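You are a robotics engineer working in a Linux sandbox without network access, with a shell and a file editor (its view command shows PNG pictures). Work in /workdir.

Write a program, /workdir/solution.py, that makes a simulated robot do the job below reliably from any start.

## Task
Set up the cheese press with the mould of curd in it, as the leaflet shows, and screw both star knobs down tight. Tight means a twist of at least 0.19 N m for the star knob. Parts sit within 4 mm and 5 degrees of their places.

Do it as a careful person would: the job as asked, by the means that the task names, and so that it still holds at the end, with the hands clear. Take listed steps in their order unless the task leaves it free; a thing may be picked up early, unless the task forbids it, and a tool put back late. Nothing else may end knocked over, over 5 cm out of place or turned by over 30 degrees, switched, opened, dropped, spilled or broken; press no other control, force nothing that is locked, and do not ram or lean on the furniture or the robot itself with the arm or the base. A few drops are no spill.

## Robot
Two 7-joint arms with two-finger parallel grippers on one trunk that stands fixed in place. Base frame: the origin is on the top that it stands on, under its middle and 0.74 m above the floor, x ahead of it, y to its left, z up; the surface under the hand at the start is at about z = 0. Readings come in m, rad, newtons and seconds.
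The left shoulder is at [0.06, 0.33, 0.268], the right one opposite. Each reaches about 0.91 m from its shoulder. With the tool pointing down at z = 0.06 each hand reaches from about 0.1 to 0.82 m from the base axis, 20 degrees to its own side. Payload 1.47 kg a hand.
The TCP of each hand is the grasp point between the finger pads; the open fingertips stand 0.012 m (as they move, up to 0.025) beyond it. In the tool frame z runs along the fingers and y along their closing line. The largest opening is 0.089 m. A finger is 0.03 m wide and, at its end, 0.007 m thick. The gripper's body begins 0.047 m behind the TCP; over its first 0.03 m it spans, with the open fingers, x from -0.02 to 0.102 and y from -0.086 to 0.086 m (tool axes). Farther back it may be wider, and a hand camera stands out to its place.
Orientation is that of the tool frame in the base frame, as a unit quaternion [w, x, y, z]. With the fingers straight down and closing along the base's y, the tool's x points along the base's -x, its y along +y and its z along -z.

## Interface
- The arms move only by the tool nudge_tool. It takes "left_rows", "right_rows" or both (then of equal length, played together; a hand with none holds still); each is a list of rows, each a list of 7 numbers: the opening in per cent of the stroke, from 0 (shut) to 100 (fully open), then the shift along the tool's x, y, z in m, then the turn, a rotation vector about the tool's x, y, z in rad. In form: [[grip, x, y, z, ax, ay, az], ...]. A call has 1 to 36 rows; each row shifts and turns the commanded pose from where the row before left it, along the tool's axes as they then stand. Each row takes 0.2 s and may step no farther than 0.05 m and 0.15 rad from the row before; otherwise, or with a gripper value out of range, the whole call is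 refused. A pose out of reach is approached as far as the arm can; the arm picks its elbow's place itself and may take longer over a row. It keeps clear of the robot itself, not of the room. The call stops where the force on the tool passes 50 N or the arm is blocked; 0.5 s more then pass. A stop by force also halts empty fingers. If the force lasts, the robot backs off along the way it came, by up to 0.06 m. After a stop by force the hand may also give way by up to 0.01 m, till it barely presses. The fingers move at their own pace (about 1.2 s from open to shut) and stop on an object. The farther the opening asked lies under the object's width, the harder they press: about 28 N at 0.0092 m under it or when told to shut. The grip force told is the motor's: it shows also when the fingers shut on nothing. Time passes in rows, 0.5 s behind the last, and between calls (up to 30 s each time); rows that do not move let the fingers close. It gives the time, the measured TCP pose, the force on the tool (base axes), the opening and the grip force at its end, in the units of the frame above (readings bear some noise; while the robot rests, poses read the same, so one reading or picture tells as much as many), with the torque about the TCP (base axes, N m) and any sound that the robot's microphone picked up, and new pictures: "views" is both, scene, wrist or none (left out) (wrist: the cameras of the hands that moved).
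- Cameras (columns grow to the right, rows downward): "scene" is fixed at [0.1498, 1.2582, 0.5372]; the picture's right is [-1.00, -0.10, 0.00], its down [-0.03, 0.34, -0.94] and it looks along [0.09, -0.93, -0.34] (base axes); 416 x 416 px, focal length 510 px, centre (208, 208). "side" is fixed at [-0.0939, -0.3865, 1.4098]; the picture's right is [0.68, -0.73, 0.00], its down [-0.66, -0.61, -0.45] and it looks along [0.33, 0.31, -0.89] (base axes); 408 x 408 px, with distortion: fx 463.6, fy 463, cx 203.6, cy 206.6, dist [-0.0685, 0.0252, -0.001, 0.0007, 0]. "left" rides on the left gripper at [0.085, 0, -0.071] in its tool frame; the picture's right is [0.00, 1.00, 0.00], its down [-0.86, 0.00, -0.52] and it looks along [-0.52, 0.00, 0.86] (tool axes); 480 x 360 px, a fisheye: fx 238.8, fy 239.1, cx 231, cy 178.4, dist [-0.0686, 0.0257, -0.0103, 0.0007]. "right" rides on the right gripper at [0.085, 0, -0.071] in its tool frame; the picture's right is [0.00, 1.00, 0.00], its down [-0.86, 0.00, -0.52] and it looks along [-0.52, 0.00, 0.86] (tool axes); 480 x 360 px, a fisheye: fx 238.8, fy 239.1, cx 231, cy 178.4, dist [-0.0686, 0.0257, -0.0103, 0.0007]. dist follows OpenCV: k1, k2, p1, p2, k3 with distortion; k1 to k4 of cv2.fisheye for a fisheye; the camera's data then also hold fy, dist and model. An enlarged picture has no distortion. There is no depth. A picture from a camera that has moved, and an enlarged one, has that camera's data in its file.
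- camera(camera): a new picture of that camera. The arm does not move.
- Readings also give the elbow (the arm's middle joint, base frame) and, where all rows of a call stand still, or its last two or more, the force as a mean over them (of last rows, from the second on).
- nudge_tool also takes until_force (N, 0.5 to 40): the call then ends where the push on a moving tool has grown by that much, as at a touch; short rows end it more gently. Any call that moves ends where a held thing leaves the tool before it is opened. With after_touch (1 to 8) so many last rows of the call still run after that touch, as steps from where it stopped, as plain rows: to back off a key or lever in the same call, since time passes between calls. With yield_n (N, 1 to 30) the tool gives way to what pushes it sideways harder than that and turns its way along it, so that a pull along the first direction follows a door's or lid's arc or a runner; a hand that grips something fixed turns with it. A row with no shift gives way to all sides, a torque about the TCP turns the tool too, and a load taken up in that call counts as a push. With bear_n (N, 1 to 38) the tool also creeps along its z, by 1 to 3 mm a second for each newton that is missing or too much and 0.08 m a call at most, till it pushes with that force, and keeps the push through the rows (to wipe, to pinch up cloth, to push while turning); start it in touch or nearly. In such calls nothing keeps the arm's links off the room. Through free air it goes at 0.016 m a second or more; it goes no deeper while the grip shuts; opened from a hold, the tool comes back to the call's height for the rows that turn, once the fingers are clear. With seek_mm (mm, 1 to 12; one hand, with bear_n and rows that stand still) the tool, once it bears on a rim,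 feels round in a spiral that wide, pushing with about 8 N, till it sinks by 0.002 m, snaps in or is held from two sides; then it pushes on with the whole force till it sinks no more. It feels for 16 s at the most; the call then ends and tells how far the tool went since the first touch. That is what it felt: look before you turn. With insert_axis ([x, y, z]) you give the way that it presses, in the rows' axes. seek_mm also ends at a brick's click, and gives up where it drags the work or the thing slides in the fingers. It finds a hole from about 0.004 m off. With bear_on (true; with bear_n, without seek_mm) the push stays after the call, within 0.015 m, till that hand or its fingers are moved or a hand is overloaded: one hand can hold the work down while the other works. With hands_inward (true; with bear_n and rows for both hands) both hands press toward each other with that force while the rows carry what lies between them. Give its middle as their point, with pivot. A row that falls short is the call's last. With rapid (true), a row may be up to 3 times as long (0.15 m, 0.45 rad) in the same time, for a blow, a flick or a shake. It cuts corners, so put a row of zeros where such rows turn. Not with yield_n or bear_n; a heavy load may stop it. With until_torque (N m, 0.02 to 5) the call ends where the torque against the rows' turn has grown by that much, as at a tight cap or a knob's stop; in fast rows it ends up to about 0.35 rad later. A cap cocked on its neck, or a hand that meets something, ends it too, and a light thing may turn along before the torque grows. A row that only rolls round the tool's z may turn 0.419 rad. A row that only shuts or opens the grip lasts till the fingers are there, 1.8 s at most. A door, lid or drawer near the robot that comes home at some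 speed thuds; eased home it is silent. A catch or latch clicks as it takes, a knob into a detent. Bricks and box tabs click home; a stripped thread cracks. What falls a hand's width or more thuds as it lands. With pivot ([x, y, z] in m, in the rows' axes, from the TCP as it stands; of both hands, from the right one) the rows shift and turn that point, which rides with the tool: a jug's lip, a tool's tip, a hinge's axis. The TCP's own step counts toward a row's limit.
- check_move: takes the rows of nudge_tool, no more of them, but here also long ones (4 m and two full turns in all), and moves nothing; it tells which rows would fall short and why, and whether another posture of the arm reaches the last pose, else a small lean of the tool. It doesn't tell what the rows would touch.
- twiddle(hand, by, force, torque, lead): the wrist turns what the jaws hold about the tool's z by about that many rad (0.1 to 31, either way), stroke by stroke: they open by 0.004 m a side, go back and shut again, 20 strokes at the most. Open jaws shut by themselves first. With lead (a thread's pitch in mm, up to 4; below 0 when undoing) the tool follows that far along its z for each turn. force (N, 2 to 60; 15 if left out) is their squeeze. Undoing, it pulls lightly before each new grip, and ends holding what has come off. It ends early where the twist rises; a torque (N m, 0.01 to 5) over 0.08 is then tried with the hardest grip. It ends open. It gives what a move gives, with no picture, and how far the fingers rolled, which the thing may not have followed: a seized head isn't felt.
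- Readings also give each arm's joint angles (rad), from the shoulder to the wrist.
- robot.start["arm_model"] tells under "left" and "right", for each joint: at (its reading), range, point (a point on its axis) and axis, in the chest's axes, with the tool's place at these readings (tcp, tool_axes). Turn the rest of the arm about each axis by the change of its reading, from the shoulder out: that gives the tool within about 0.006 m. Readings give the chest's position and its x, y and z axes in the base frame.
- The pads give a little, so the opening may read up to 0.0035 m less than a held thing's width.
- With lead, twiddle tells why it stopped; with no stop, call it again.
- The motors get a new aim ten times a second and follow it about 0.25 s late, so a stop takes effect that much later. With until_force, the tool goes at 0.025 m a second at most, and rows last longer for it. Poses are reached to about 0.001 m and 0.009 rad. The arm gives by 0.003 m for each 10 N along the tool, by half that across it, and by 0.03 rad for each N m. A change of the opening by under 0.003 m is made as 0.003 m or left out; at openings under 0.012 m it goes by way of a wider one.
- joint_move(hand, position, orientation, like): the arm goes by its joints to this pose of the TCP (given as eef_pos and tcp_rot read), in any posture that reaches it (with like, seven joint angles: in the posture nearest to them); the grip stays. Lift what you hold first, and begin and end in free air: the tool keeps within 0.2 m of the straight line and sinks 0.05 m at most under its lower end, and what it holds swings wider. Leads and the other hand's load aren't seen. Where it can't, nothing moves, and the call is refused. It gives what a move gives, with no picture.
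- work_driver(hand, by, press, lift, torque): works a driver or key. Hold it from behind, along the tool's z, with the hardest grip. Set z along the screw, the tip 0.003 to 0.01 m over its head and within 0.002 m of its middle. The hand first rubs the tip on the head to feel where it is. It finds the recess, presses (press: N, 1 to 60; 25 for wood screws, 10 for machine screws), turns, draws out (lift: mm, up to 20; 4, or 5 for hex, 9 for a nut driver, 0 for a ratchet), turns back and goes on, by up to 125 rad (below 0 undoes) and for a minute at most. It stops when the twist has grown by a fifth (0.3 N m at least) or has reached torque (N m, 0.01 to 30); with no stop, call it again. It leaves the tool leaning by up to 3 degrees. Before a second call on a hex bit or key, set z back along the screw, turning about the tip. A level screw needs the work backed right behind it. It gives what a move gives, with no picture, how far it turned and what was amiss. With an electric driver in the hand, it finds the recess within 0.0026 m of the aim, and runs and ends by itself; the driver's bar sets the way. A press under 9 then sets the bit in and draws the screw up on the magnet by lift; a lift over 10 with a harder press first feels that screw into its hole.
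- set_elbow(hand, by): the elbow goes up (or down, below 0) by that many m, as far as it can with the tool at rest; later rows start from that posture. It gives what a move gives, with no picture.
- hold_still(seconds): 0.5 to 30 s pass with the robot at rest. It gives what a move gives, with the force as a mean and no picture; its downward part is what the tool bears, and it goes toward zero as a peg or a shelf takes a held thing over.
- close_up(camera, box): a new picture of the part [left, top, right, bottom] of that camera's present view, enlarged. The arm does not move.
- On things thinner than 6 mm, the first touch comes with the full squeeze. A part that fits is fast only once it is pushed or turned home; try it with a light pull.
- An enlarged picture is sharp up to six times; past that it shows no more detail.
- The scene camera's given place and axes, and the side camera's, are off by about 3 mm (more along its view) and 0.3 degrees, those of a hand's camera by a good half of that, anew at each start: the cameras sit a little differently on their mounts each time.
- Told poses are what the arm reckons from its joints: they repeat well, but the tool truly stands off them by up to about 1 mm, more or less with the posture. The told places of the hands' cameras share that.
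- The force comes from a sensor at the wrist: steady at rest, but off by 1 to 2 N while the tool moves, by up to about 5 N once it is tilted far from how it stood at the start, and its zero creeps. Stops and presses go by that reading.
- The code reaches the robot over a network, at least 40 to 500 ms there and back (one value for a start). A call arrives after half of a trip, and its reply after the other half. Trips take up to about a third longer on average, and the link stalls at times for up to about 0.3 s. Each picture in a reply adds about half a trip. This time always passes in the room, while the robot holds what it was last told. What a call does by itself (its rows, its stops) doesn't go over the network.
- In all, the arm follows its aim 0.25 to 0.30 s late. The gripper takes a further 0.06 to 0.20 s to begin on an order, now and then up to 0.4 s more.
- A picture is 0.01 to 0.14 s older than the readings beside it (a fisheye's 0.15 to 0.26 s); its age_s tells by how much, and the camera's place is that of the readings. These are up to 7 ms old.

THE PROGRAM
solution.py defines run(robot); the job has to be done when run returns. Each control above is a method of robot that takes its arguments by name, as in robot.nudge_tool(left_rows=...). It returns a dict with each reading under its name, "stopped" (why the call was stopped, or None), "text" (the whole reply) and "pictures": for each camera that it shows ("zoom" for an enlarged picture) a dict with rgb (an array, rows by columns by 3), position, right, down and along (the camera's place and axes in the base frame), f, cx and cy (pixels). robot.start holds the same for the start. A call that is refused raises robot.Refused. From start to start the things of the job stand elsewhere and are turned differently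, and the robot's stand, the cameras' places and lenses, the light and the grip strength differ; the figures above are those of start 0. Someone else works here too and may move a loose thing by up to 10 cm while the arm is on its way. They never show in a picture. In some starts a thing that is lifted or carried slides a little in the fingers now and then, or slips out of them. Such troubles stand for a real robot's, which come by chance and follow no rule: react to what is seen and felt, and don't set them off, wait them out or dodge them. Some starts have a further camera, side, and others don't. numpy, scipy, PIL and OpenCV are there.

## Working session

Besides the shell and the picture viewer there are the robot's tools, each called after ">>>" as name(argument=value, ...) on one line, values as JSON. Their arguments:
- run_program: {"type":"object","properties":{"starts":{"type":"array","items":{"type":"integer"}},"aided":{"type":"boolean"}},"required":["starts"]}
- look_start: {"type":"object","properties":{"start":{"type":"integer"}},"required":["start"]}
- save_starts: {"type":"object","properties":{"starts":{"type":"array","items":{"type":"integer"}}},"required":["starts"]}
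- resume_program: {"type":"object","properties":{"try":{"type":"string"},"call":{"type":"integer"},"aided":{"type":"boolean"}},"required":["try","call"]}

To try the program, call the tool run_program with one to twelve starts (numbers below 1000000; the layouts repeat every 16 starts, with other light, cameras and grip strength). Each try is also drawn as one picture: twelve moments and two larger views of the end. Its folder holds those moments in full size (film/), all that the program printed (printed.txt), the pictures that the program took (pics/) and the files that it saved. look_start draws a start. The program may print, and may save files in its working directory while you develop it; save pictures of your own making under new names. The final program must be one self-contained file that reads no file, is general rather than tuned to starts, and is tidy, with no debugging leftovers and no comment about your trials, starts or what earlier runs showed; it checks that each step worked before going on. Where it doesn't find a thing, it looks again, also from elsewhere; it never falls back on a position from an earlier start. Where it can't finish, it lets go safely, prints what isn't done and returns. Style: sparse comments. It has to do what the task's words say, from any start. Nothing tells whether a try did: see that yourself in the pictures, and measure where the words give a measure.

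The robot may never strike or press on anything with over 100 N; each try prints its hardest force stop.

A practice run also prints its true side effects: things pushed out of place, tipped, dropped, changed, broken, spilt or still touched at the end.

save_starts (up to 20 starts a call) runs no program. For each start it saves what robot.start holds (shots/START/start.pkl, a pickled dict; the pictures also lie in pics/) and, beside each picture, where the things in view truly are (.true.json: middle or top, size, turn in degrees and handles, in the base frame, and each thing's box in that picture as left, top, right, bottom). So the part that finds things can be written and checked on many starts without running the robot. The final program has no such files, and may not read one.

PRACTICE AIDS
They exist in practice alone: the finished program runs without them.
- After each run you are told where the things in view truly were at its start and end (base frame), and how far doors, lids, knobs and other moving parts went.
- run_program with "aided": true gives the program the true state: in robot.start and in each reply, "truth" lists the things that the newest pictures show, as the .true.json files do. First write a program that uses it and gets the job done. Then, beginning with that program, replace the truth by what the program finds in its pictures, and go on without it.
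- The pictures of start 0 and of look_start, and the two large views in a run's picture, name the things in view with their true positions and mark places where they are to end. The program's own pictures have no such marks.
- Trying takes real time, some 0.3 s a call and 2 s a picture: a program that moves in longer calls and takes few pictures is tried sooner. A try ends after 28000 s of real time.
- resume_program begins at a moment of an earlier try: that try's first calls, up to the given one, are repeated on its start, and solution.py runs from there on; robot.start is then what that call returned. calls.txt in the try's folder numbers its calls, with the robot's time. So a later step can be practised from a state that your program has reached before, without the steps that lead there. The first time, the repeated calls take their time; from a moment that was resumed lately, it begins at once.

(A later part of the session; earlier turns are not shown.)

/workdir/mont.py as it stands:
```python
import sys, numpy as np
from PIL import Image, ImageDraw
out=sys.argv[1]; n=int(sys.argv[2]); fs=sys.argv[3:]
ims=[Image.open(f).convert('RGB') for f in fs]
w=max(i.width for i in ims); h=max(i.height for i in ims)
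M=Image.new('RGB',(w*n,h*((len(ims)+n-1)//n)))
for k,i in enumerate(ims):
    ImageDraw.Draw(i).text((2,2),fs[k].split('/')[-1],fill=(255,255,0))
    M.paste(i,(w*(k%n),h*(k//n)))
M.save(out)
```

>>> run_program(starts=[1,3])

```text
start 1: the program ran to its end; ended at 258 s after 316 calls; force stops 0; side effects: none; picture: runs/015_start1/film.png
truly, at the start (base frame, m): press base middle [0.38, 0.018, 0.111], turned -97.0 degrees; whey dish middle [0.361, 0.282, 0.012], turned 176.0 degrees; curd mould middle [0.535, -0.184, 0.037], turned 172.0 degrees; follower disc middle [0.191, 0.325, 0.019], turned 78.0 degrees; pusher block middle [0.243, -0.306, 0.032], turned -162.0 degrees; press bar middle [0.232, 0.081, 0.009], turned -92.0 degrees; press spring middle [0.172, 0.109, 0.018], turned 23.0 degrees; thrust washer middle [0.326, -0.389, 0.005], turned 74.0 degrees; press spring middle [0.526, 0.059, 0.018], turned 135.0 degrees; thrust washer middle [0.473, -0.364, 0.005], turned -59.0 degrees; star knob middle [0.15, -0.043, 0.014], turned -163.0 degrees; star knob middle [0.342, -0.249, 0.014], turned 176.0 degrees; leaflet middle [0.657, 0.3, 0.133], turned -90.0 degrees
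truly, at the end (base frame, m): press base middle [0.38, 0.018, 0.111], turned -97.0 degrees; whey dish middle [0.379, 0.018, 0.042], turned 80.0 degrees; curd mould middle [0.38, 0.017, 0.071], turned -119.0 degrees; follower disc middle [0.191, 0.325, 0.019], turned 78.0 degrees; pusher block middle [0.243, -0.306, 0.032], turned -162.0 degrees; press bar middle [0.232, 0.081, 0.009], turned -92.0 degrees; press spring middle [0.172, 0.109, 0.018], turned 23.0 degrees; thrust washer middle [0.326, -0.389, 0.005], turned 74.0 degrees; press spring middle [0.526, 0.059, 0.018], turned 135.0 degrees; thrust washer middle [0.473, -0.364, 0.005], turned -59.0 degrees; star knob middle [0.15, -0.043, 0.014], turned -163.0 degrees; star knob middle [0.342, -0.249, 0.014], turned 176.0 degrees; leaflet middle [0.657, 0.3, 0.133], turned -90.0 degrees
[316 251s] TROUBLE the follower disc is out of reach
<run_path>.Trouble: the follower disc is out of reach

start 3: the program ran to its end; ended at 678 s after 392 calls; force stops 0; side effects: none; picture: runs/015_start3/film.png
truly, at the start (base frame, m): press base middle [0.407, -0.117, 0.111], turned 172.0 degrees; whey dish middle [0.4, 0.185, 0.012], turned 132.0 degrees; curd mould middle [0.387, -0.448, 0.037], turned -104.0 degrees; follower disc middle [0.147, 0.103, 0.019], turned -4.0 degrees; pusher block middle [0.19, -0.429, 0.032], turned 33.0 degrees; press bar middle [0.228, -0.1, 0.009], turned -90.0 degrees; press spring middle [0.294, 0.323, 0.018], turned 47.0 degrees; thrust washer middle [0.244, -0.344, 0.005], turned -33.0 degrees; press spring middle [0.271, 0.112, 0.018], turned -84.0 degrees; thrust washer middle [0.558, -0.265, 0.005], turned 0.0 degrees; star knob middle [0.171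, -0.177, 0.014], turned 5.0 degrees; star knob middle [0.285, -0.27, 0.014], turned 149.0 degrees; leaflet middle [0.633, 0.225, 0.133], turned -83.0 degrees
truly, at the end (base frame, m): press base middle [0.407, -0.117, 0.111], turned 172.0 degrees; whey dish middle [0.406, -0.117, 0.042], turned 173.0 degrees; curd mould middle [0.405, -0.117, 0.071], turned -80.0 degrees; follower disc middle [0.406, -0.116, 0.103], turned 19.0 degrees; pusher block middle [0.407, -0.116, 0.129], turned 114.0 degrees; press bar middle [0.407, -0.117, 0.159], turned 172.0 degrees; press spring middle [0.319, -0.105, 0.186], turned -5.0 degrees; thrust washer middle [0.244, -0.344, 0.005], turned -33.0 degrees; press spring middle [0.493, -0.13, 0.186], turned -124.0 degrees; thrust washer middle [0.493, -0.13, 0.208], turned 20.0 degrees; star knob middle [0.171, -0.177, 0.014], turned 5.0 degrees; star knob middle [0.285, -0.27, 0.014], turned 149.0 degrees; leaflet middle [0.633, 0.225, 0.133], turned -83.0 degrees
[392 677s] TROUBLE the thrust washer is not seen in its place
<run_path>.Trouble: the thrust washer is not seen in its place
```

```bash
cd /workdir; grep -c check: runs/015_start1/log.txt; grep check: runs/015_start1/log.txt | cut -c1-330 | awk 'NR%25==1'; sed -n '/FITTED curd/,$p' runs/015_start3/log.txt | grep -v '^ \|fingers\|settle\|unwind' | sed 's/ \+/ /g'| cut -c1-150
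```

```text
129
[188 251s] check: right hand would fall short: row 18, 19, 20, 21, 22, 23 (row 18: the arm would meet the other arm; short by 0.007 m and 0.0 rad; no clear posture reaches the last pose from here; it does with the tool turned by [0.07, 0.244, 0.0] rad about the base axes)
[213 251s] check: right hand would fall short: row 17, 18, 19, 20 (row 17: the arm is stretched; short by 0.022 m and 0.017 rad; no clear posture reaches the last pose from here; it does with the tool turned by [0.122, 0.227, 0.0] rad about the base axes)
[238 251s] check: right hand would fall short: row 21, 22, 23, 24, 25, 26, 27, 28, 29, 30 (row 21: the arm would meet the other arm; short by 0.006 m and 0.035 rad; no clear posture reaches the last pose from here; it does with the tool turned by [0.367, 0.367, 0.0] rad about t
[263 251s] check: right hand would fall short: row 23, 24, 25, 26, 28, 29, 30 (row 23: the arm is stretched; short by 0.003 m and 0.0 rad; no clear posture reaches the last pose from here; it does with the tool turned by [0.07, 0.244, 0.0] rad about the base axes)
[288 251s] check: right hand would fall short: row 17, 18, 19, 20 (row 17: the arm is stretched; short by 0.022 m and 0.052 rad; no clear posture reaches the last pose from here; it does with the tool turned by [0.122, 0.227, 0.0] rad about the base axes)
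[313 251s] check: right hand would fall short: row 24, 25, 27, 28, 29, 30 (row 24: the arm is stretched; short by 0.029 m and 0.0 rad; no clear posture reaches the last pose from here)
[220 360s] === FITTED curd mould [ 404.5 -116.43 34.09 21.95 0. ] rel base [ 1.5475 -0.6762 34.0873]
[227 376s] match 42 follower disc 0.91 [146.03 103. 0. 0. 0. ] d [ 0.16 -0.65 0. ]
[231 383s] feel False foot [146.2 102.9 41.8 -74.89 0.16] err [ 0.2 -0.1 -0.2] rot [ 0. -3. 2.] F [-0.1 -0.4 0.6] w 0.0361 gf 0.0
[234 389s] TOOK left follower disc lean 0 cost 0.0 held [-0.2029 -0. 41.8995] q [ 0.648 -0.81 0.632 2.932 0.538 0.984 -0.52 ]
[237 393s] match 43 curd mould 1.00 [ 404.33 -117.15 34.09 21.95 0. ] d [-0.17 -0.72 0. ]
[238 393s] match 44 follower disc 0.82 [352.65 -48.41 250.47 21.72 0.33] d [0.78 0.59 0.04]
[238 393s] match 45 follower disc 0.82 [352.69 -48.44 250.5 21.72 0.36] d [0.83 0.58 0.01]
[238 393s] held [ 0.5784 0.5904 41.9378] axis [-0.004 -0.0012 -1. ] err [ 0.2 -0.1 0.4] rot [-2. 1. -7.] F [-0.3 -0.2 -0.2] w 0.0176 gf 28.0
[243 404s] feel False foot [ 404.87 -116.73 103.06 22.13 0.09] err [ 0.5 0.4 -0. ] rot [ 1. -1. -1.] F [-0.3 -0.4 0.1] w 0.0176 gf 28.0
[244 406s] feel False foot [ 404.17 -116.93 90.06 21.98 0.09] err [-0.2 0.2 -0. ] rot [ 1. -1. -4.] F [ 0. -0.2 -0.3] w 0.0176 gf 27.6
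[245 409s] feel True foot [ 404.61 -117.34 84.06 21.98 0.18] err [ 0.2 -0.1 -0. ] rot [-2. -2. -4.] F [-0.3 -0.1 1.3] w 0.0176 gf 27.6
[248 413s] match 46 follower disc 0.72 [ 402.85 -115.97 84.06 22.19 0. ] d [-1.48 1.18 0. ]
[248 413s] === FITTED follower disc [ 402.85 -115.97 84.06 22.19 0. ] rel base [ 3.2501 -0.8983 84.0607]
[255 429s] match 47 pusher block 0.94 [ 188.87 -428.55 0. 0. 0. ] d [-0.88 0.62 0. ]
[259 438s] feel False foot [ 191.6 -430.6 46. -29.76 9.88] err [-0.7 -0.1 -0.3] rot [ 1. -3. 4.] F [0. 0.2 0.4] w 0.068 gf 0.1
[262 444s] TOOK right pusher block lean -10 cost 12.1 held [ 4.4571 -0. 46.12 ] q [-0.672 -0.838 0.059 2.998 0.026 1.155 -0.127]
[266 447s] match 48 pusher block 0.59 [ 311.65 -453.74 74.67 10.12 0.36] d [ 0.24 0.21 -0.42]
[266 447s] match 49 pusher block 0.55 [ 309.2 -452.59 73.57 10.13 1.33] d [-2.23 -0.05 1.14]
[266 447s] held [ 4.6937 0.2075 45.7007] axis [-0.1689 -0.0018 -0.9856] err [-0. 0.3 0.1] rot [-1. 3. 2.] F [-0.1 0.1 -0.5] w 0.0496 gf 28.0
[268 452s] feel True foot [ 300.31 -450.19 0.27 10.13 0.2 ] err [ 0.5 -0.3 -0.2] rot [ 1. 3. -0.] F [-0.3 0.4 0.5] w 0.0496 gf 28.0
[274 460s] match 50 pusher block 1.00 [ 300.48 -450.29 0. 10.14 0. ] d [ 0.48 -0.29 0. ]
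[276 465s] feel False foot [ 301. -450.8 46.6 -29.8 0.23] err [ 0.5 -0.5 -0. ] rot [-4. 1. 4.] F [-0.3 0.2 0.3] w 0.0675 gf 0.1
[279 472s] TOOK right pusher block lean 0 cost 0.0 held [-0.5331 -0. 46.5984] q [-0.585 -0.56 0.136 2.876 0.094 0.826 -0.003]
[282 476s] match 51 follower disc 0.77 [ 404.45 -116.4 84.06 22.19 0. ] d [ 1.6 -0.43 0. ]
[283 476s] match 52 pusher block 0.51 [ 334.11 -166.29 248.88 77.2 1.25] d [-0.44 -0.02 0.04]
[283 476s] match 53 pusher block 0.53 [ 333.69 -166.59 248.68 77.2 1.53] d [-0.96 -0.02 0.24]
[283 476s] held [-0.9716 -0.0156 46.6383] axis [ 0.0215 0.0039 -0.9998] err [ 0.7 0.6 -0.9] rot [ 1. -2. 0.] F [-0.2 0.2 -0.6] w 0.0496 gf 27.5
[289 489s] feel False foot [ 404.49 -116.35 116.95 77.13 0.18] err [-0. 0.2 -0.1] rot [-3. -1. -2.] F [-0.2 0.2 -0.5] w 0.0496 gf 28.3
[290 490s] feel False foot [ 404.67 -116.32 104.15 77.24 0.23] err [0.1 0.2 0.1] rot [-2. -3. 0.] F [-0.4 0. -0.7] w 0.0496 gf 28.0
[291 493s] feel True foot [ 404.99 -116.15 98.55 77.24 0.18] err [0.5 0.4 0. ] rot [-3. -1. 0.] F [-0.1 0. 0.7] w 0.0496 gf 28.1
[294 497s] match 54 pusher block 0.89 [ 405.19 -115.21 98.55 77.23 0. ] d [0.74 1.19 0. ]
[294 497s] === FITTED pusher block [ 405.19 -115.21 98.55 77.23 0. ] rel base [ 1.0431 -1.985 98.5526]
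[298 502s] match 55 press bar 1.00 [227.2 -99.96 0. 89.95 0. ] d [ 0.32 -0.16 0. ]
[300 507s] feel False foot [227. -67.6 27.7 90. 0.16] err [-0.2 -0.6 0.4] rot [0. 3. 1.] F [-0.4 0.2 0.3] w 0.054 gf 0.1
[303 514s] TOOK right press bar lean 0 cost 1.5 held [-32.5002 -0. 27.8537] q [ 0.384 -0.459 0.648 2.737 0.377 0.817 -0.857]
[306 519s] match 56 post 0.88 [ 493.01 -129.7 0. 171.62 0. ] d [0.45 0.55 0. ]
[309 523s] match 57 post 0.97 [ 319.15 -104.6 0. 171.62 0. ] d [ 0.52 -0.77 0. ]
[310 523s] match 58 press bar 0.85 [ 218.89 -144.34 249.68 -8.24 0.45] d [-0.01 0.15 0.25]
[310 523s] match 59 press bar 0.85 [ 218.9 -144.35 249.67 -8.24 0.49] d [0.01 0.15 0.26]
[310 523s] held [-32.507 0.1496 28.1056] axis [-0.0041 -0.0014 -1. ] err [ 0.1 0.1 -0.2] rot [-2. -6. -1.] F [-0.3 0.1 -0.8] w 0.0361 gf 28.3
[313 531s] feel False foot [ 405.97 -117.25 216.96 -8.29 0.11] err [-0.2 -0.2 0. ] rot [ 0. -2. -1.] F [-0.3 0. -0.7] w 0.0361 gf 28.5
[314 535s] feel False foot [ 406.27 -116.55 156.06 -8.29 0.11] err [0.1 0.5 0.6] rot [ 0. -2. -1.] F [-0.4 0. -0.8] w 0.0361 gf 27.6
[315 538s] feel True foot [ 406.37 -116.55 149.66 -8.29 0.11] err [0.2 0.5 0.2] rot [ 0. -2. -1.] F [-0.4 -0.1 0.5] w 0.0361 gf 27.7
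[318 543s] match 60 press bar 0.79 [ 406.1 -116.12 149.66 -8.36 0. ] d [0.02 1.03 0. ]
[318 543s] === FITTED press bar [ 406.1 -116.12 149.66 -8.36 0. ] rel base [ 0.0142 -1.2125 149.6639]
[322 548s] match 61 press spring 1.00 [270.37 111.54 0. 0. 0. ] d [ 0.17 -0.6 0. ]
[326 556s] feel False foot [271. 112.1 39.1 60.1 0.11] err [0.6 0.6 0.1] rot [-2. -1. 2.] F [-0.3 0. 0.1] w 0.0403 gf 0.0
[329 562s] TOOK right press spring lean 0 cost 0.0 held [-0.7548 -0. 39.2003] q [ 0.213 0.342 0.962 2.108 -0.372 0.867 0.346]
[332 566s] match 62 post 0.96 [ 493.32 -129.58 0. 171.62 0. ] d [0.31 0.12 0. ]
[333 566s] match 63 press spring 0.85 [ 434.95 -151.55 250.5 -38.24 0.09] d [0.01 0.21 0.2 ]
[333 566s] match 64 press spring 0.89 [ 434.64 -151.67 250.3 -38.24 0.26] d [-0.33 0.21 0.4 ]
[333 566s] held [-0.7497 0.2115 39.397 ] axis [-0.0008 0.0017 -1. ] err [-0.8 0.2 0.5] rot [-4. -1. 1.] F [-0.3 0.1 -0.3] w 0.0216 gf 28.0
[338 576s] feel False foot [ 493.48 -129.08 216.7 -38.2 0.11] err [ 0.2 0.4 -0.3] rot [ 2. -0. 1.] F [-0.2 0.2 0. ] w 0.0216 gf 27.9
[339 578s] feel True foot [ 492.92 -129.57 191.31 -38.2 0.09] err [-0.3 0. -0.1] rot [-0. 2. 1.] F [-0.4 -0.1 0.9] w 0.0216 gf 27.5
[342 583s] match 65 press spring 0.97 [ 492.41 -128.63 191.31 -38.28 0. ] d [-0.92 0.95 0. ]
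[342 583s] === FITTED press spring [ 492.41 -128.63 191.31 -38.28 0. ] rel base [-87.1961 -1.117 191.3052]
[349 596s] match 66 press spring 1.00 [292.68 323.47 0. 0. 0. ] d [2.28 1.64 0. ]
[352 602s] feel False foot [293.1 323.2 39.8 -0.11 0.16] err [ 0.4 -0.3 0.8] rot [-2. -2. -2.] F [0. 0.4 0.6] w 0.0395 gf 0.0
[355 609s] TOOK left press spring lean 0 cost 0.0 held [-0.1988 -0. 39.5987] q [-0.435 -0.831 0.531 2.967 0.468 0.984 -0.332]
[358 614s] match 67 post 0.90 [ 318.69 -104.34 0. 171.62 0. ] d [-0.46 0.26 0. ]
[359 614s] match 68 press spring 0.91 [282.27 -56.23 249.97 -53.01 0.32] d [0.56 0.54 0.29]
[359 614s] match 69 press spring 0.89 [282.61 -56.67 250.32 -53.01 0.09] d [ 1.11 0.53 -0.05]
[359 614s] held [ 0.3639 0.5393 39.8922] axis [ 0.007 0.004 -1. ] err [ 0. -0.2 0.2] rot [-4. 0. 2.] F [0.2 0.1 0.3] w 0.0221 gf 28.1
[362 620s] feel False foot [ 319.06 -104.51 216.82 -53.08 0.11] err [ 0.3 -0.1 -0.2] rot [-2. -1. 2.] F [-0.2 -0.3 0.2] w 0.0221 gf 28.0
[363 623s] feel False foot [ 318.99 -104.77 173.91 -53.23 0.08] err [ 0.3 -0.4 0.2] rot [-1. 1. -1.] F [ 0. -0.1 0. ] w 0.0221 gf 27.9
[364 627s] feel True foot [ 319.36 -105.01 164.52 -53.08 0.11] err [ 0.6 -0.6 0.1] rot [-2. -1. 2.] F [-0.2 0.2 0.9] w 0.0221 gf 28.4
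[367 632s] match 70 press spring 0.68 [ 318.37 -103.3 164.52 -53.18 0. ] d [-0.31 1.04 0. ]
[367 632s] === FITTED press spring [ 318.37 -103.3 164.52 -53.18 0. ] rel base [ 88.6723 -1.4208 164.5155]
[374 648s] match 71 thrust washer 1.00 [ 557.76 -264.88 0. 0. 0. ] d [ 0.15 -0.03 0. ]
[379 657s] feel False foot [ 558.1 -264.4 26. 0.23 0.16] err [ 0.3 0.5 -0.7] rot [-2. 2. 4.] F [-0.3 0.1 0.1] w 0.0476 gf 0.1
[382 664s] TOOK right thrust washer lean 0 cost 0.0 held [-0.3403 -0. 26.2011] q [-0.429 0.288 0.592 2.065 -0.215 0.848 0.279]
[385 667s] match 72 post 0.74 [ 493.32 -129.82 0. 171.62 0. ] d [-0.01 -0.24 0. ]
[386 667s] match 73 thrust washer 0.82 [ 436.39 -151.94 249.78 21.29 0.16] d [0.41 0.23 0.26]
[386 667s] match 74 thrust washer 0.82 [ 436.9 -151.67 250.32 21.3 0.64] d [ 0.98 0.17 -0.28]
[386 667s] held [ 0.0696 0.2313 26.4618] axis [-0.0022 0.002 -1. ] err [-0.4 -0. 0.1] rot [-1. -4. -2.] F [-0.6 -0.1 -0.5] w 0.0283 gf 27.7
[389 673s] feel True foot [ 493.86 -129.54 227.14 21.56 0.1 ] err [0.2 0.2 1.1] rot [ 0. -0. 1.] F [-0.5 -0.1 -0.5] w 0.0283 gf 27.4
[392 677s] match 75 thrust washer 0.15 [ 498.14 -128.33 227.14 21.47 0. ] d [4.82 1.49 0. ]
[392 677s] TROUBLE the thrust washer is not seen in its place
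Traceback (most recent call last):
<run_path>.Trouble: the thrust washer is not seen in its place
[392 677s] end
```

```bash
cd /workdir && sed -n '/^\[333 /,/^\[342 /p;/^\[386 /,/^\[392 /p' runs/015_start3/log.txt | sed 's/ \+/ /g'| cut -c1-150; grep elbow runs/015_start*/log.txt | sed 's/ \+/ /g'| cut -c1-220;  python mont.py m.png 4 runs/015_start3/ov_0{48,52,58,60,62,63,65,67,70,72,73,75}.jpg
```

```text
[333 566s] match 63 press spring 0.85 [ 434.95 -151.55 250.5 -38.24 0.09] d [0.01 0.21 0.2 ]
[333 566s] match 64 press spring 0.89 [ 434.64 -151.67 250.3 -38.24 0.26] d [-0.33 0.21 0.4 ]
[333 566s] held [-0.7497 0.2115 39.397 ] axis [-0.0008 0.0017 -1. ] err [-0.8 0.2 0.5] rot [-4. -1. 1.] F [-0.3 0.1 -0.3] w 0.0216 gf 28.0
[337 574s] settle err [ 0. 0. -0.] rot [ 1. -0. 1.] F [-0.2 0.1 -0.2] w 0.0216 gf 27.5
[338 576s] feel False foot [ 493.48 -129.08 216.7 -38.2 0.11] err [ 0.2 0.4 -0.3] rot [ 2. -0. 1.] F [-0.2 0.2 0. ] w 0.0216 gf 27.9
[339 578s] feel True foot [ 492.92 -129.57 191.31 -38.2 0.09] err [-0.3 0. -0.1] rot [-0. 2. 1.] F [-0.4 -0.1 0.9] w 0.0216 gf 27.5
[340 580s] fingers 0.03 err [-0.3 0. -0.1] rot [-0. 2. 1.] F [-0.2 0. 0.2] w 0.0308 gf 0.0
[342 583s] match 65 press spring 0.97 [ 492.41 -128.63 191.31 -38.28 0. ] d [-0.92 0.95 0. ]
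[386 667s] match 73 thrust washer 0.82 [ 436.39 -151.94 249.78 21.29 0.16] d [0.41 0.23 0.26]
[386 667s] match 74 thrust washer 0.82 [ 436.9 -151.67 250.32 21.3 0.64] d [ 0.98 0.17 -0.28]
[386 667s] held [ 0.0696 0.2313 26.4618] axis [-0.0022 0.002 -1. ] err [-0.4 -0. 0.1] rot [-1. -4. -2.] F [-0.6 -0.1 -0.5] w 0.0283 gf 27.7
[388 671s] settle err [0.2 0.1 1. ] rot [ 1. -2. 1.] F [-0.9 -1.1 3.4] w 0.0283 gf 27.4
[389 673s] feel True foot [ 493.86 -129.54 227.14 21.56 0.1 ] err [0.2 0.2 1.1] rot [ 0. -0. 1.] F [-0.5 -0.1 -0.5] w 0.0283 gf 27.4
[390 674s] fingers 0.038 err [0.2 0.1 1. ] rot [ 0. -0. 1.] F [-0.5 -0.1 0. ] w 0.0381 gf 0.1
[392 677s] match 75 thrust washer 0.15 [ 498.14 -128.33 227.14 21.47 0. ] d [4.82 1.49 0. ]
runs/015_start1/log.txt:[77 97s] elbow [-1.143 -1.021 0.501 2.349 0.429 1.735 -0.599] [-0.323 -0.82 0.077 2.381 0.054 1.58 -0.08 ] err [0.5 0.1 0. ] rot [-2. -2. 10.] F [-0.5 0.4 0.1] w 0.0889 gf 0.1
runs/015_start1/log.txt:[112 142s] elbow [-0.747 -0.668 1.045 2.119 0.574 1.433 1.386] [-0.061 -0.319 0.579 2.154 0.183 1.269 1.73 ] err [-0.1 -0.3 -0.6] rot [ -0. 7. -10.] F [-0.7 0.5 0.3] w 0.0296 gf 0.1
runs/015_start3/log.txt:[79 121s] elbow [-1.136 -1.019 0.499 2.347 0.422 1.733 -0.585] [-0.389 -0.826 0.119 2.377 0.08 1.585 -0.108] err [0.3 0.4 0.6] rot [-8. -1. 2.] F [0. 0.2 0.2] w 0.0888 gf 0.1
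runs/015_start3/log.txt:[148 232s] elbow [-0.885 -0.677 1.52 1.723 0.681 1.491 1.421] [-1.417 -0.134 2.402 1.765 0.096 1.285 1.833] err [ 0.8 0.8 -0.4] rot [3. 3. 7.] F [-0.4 -0.4 -0.2] w 0.0297 gf 0.1
```

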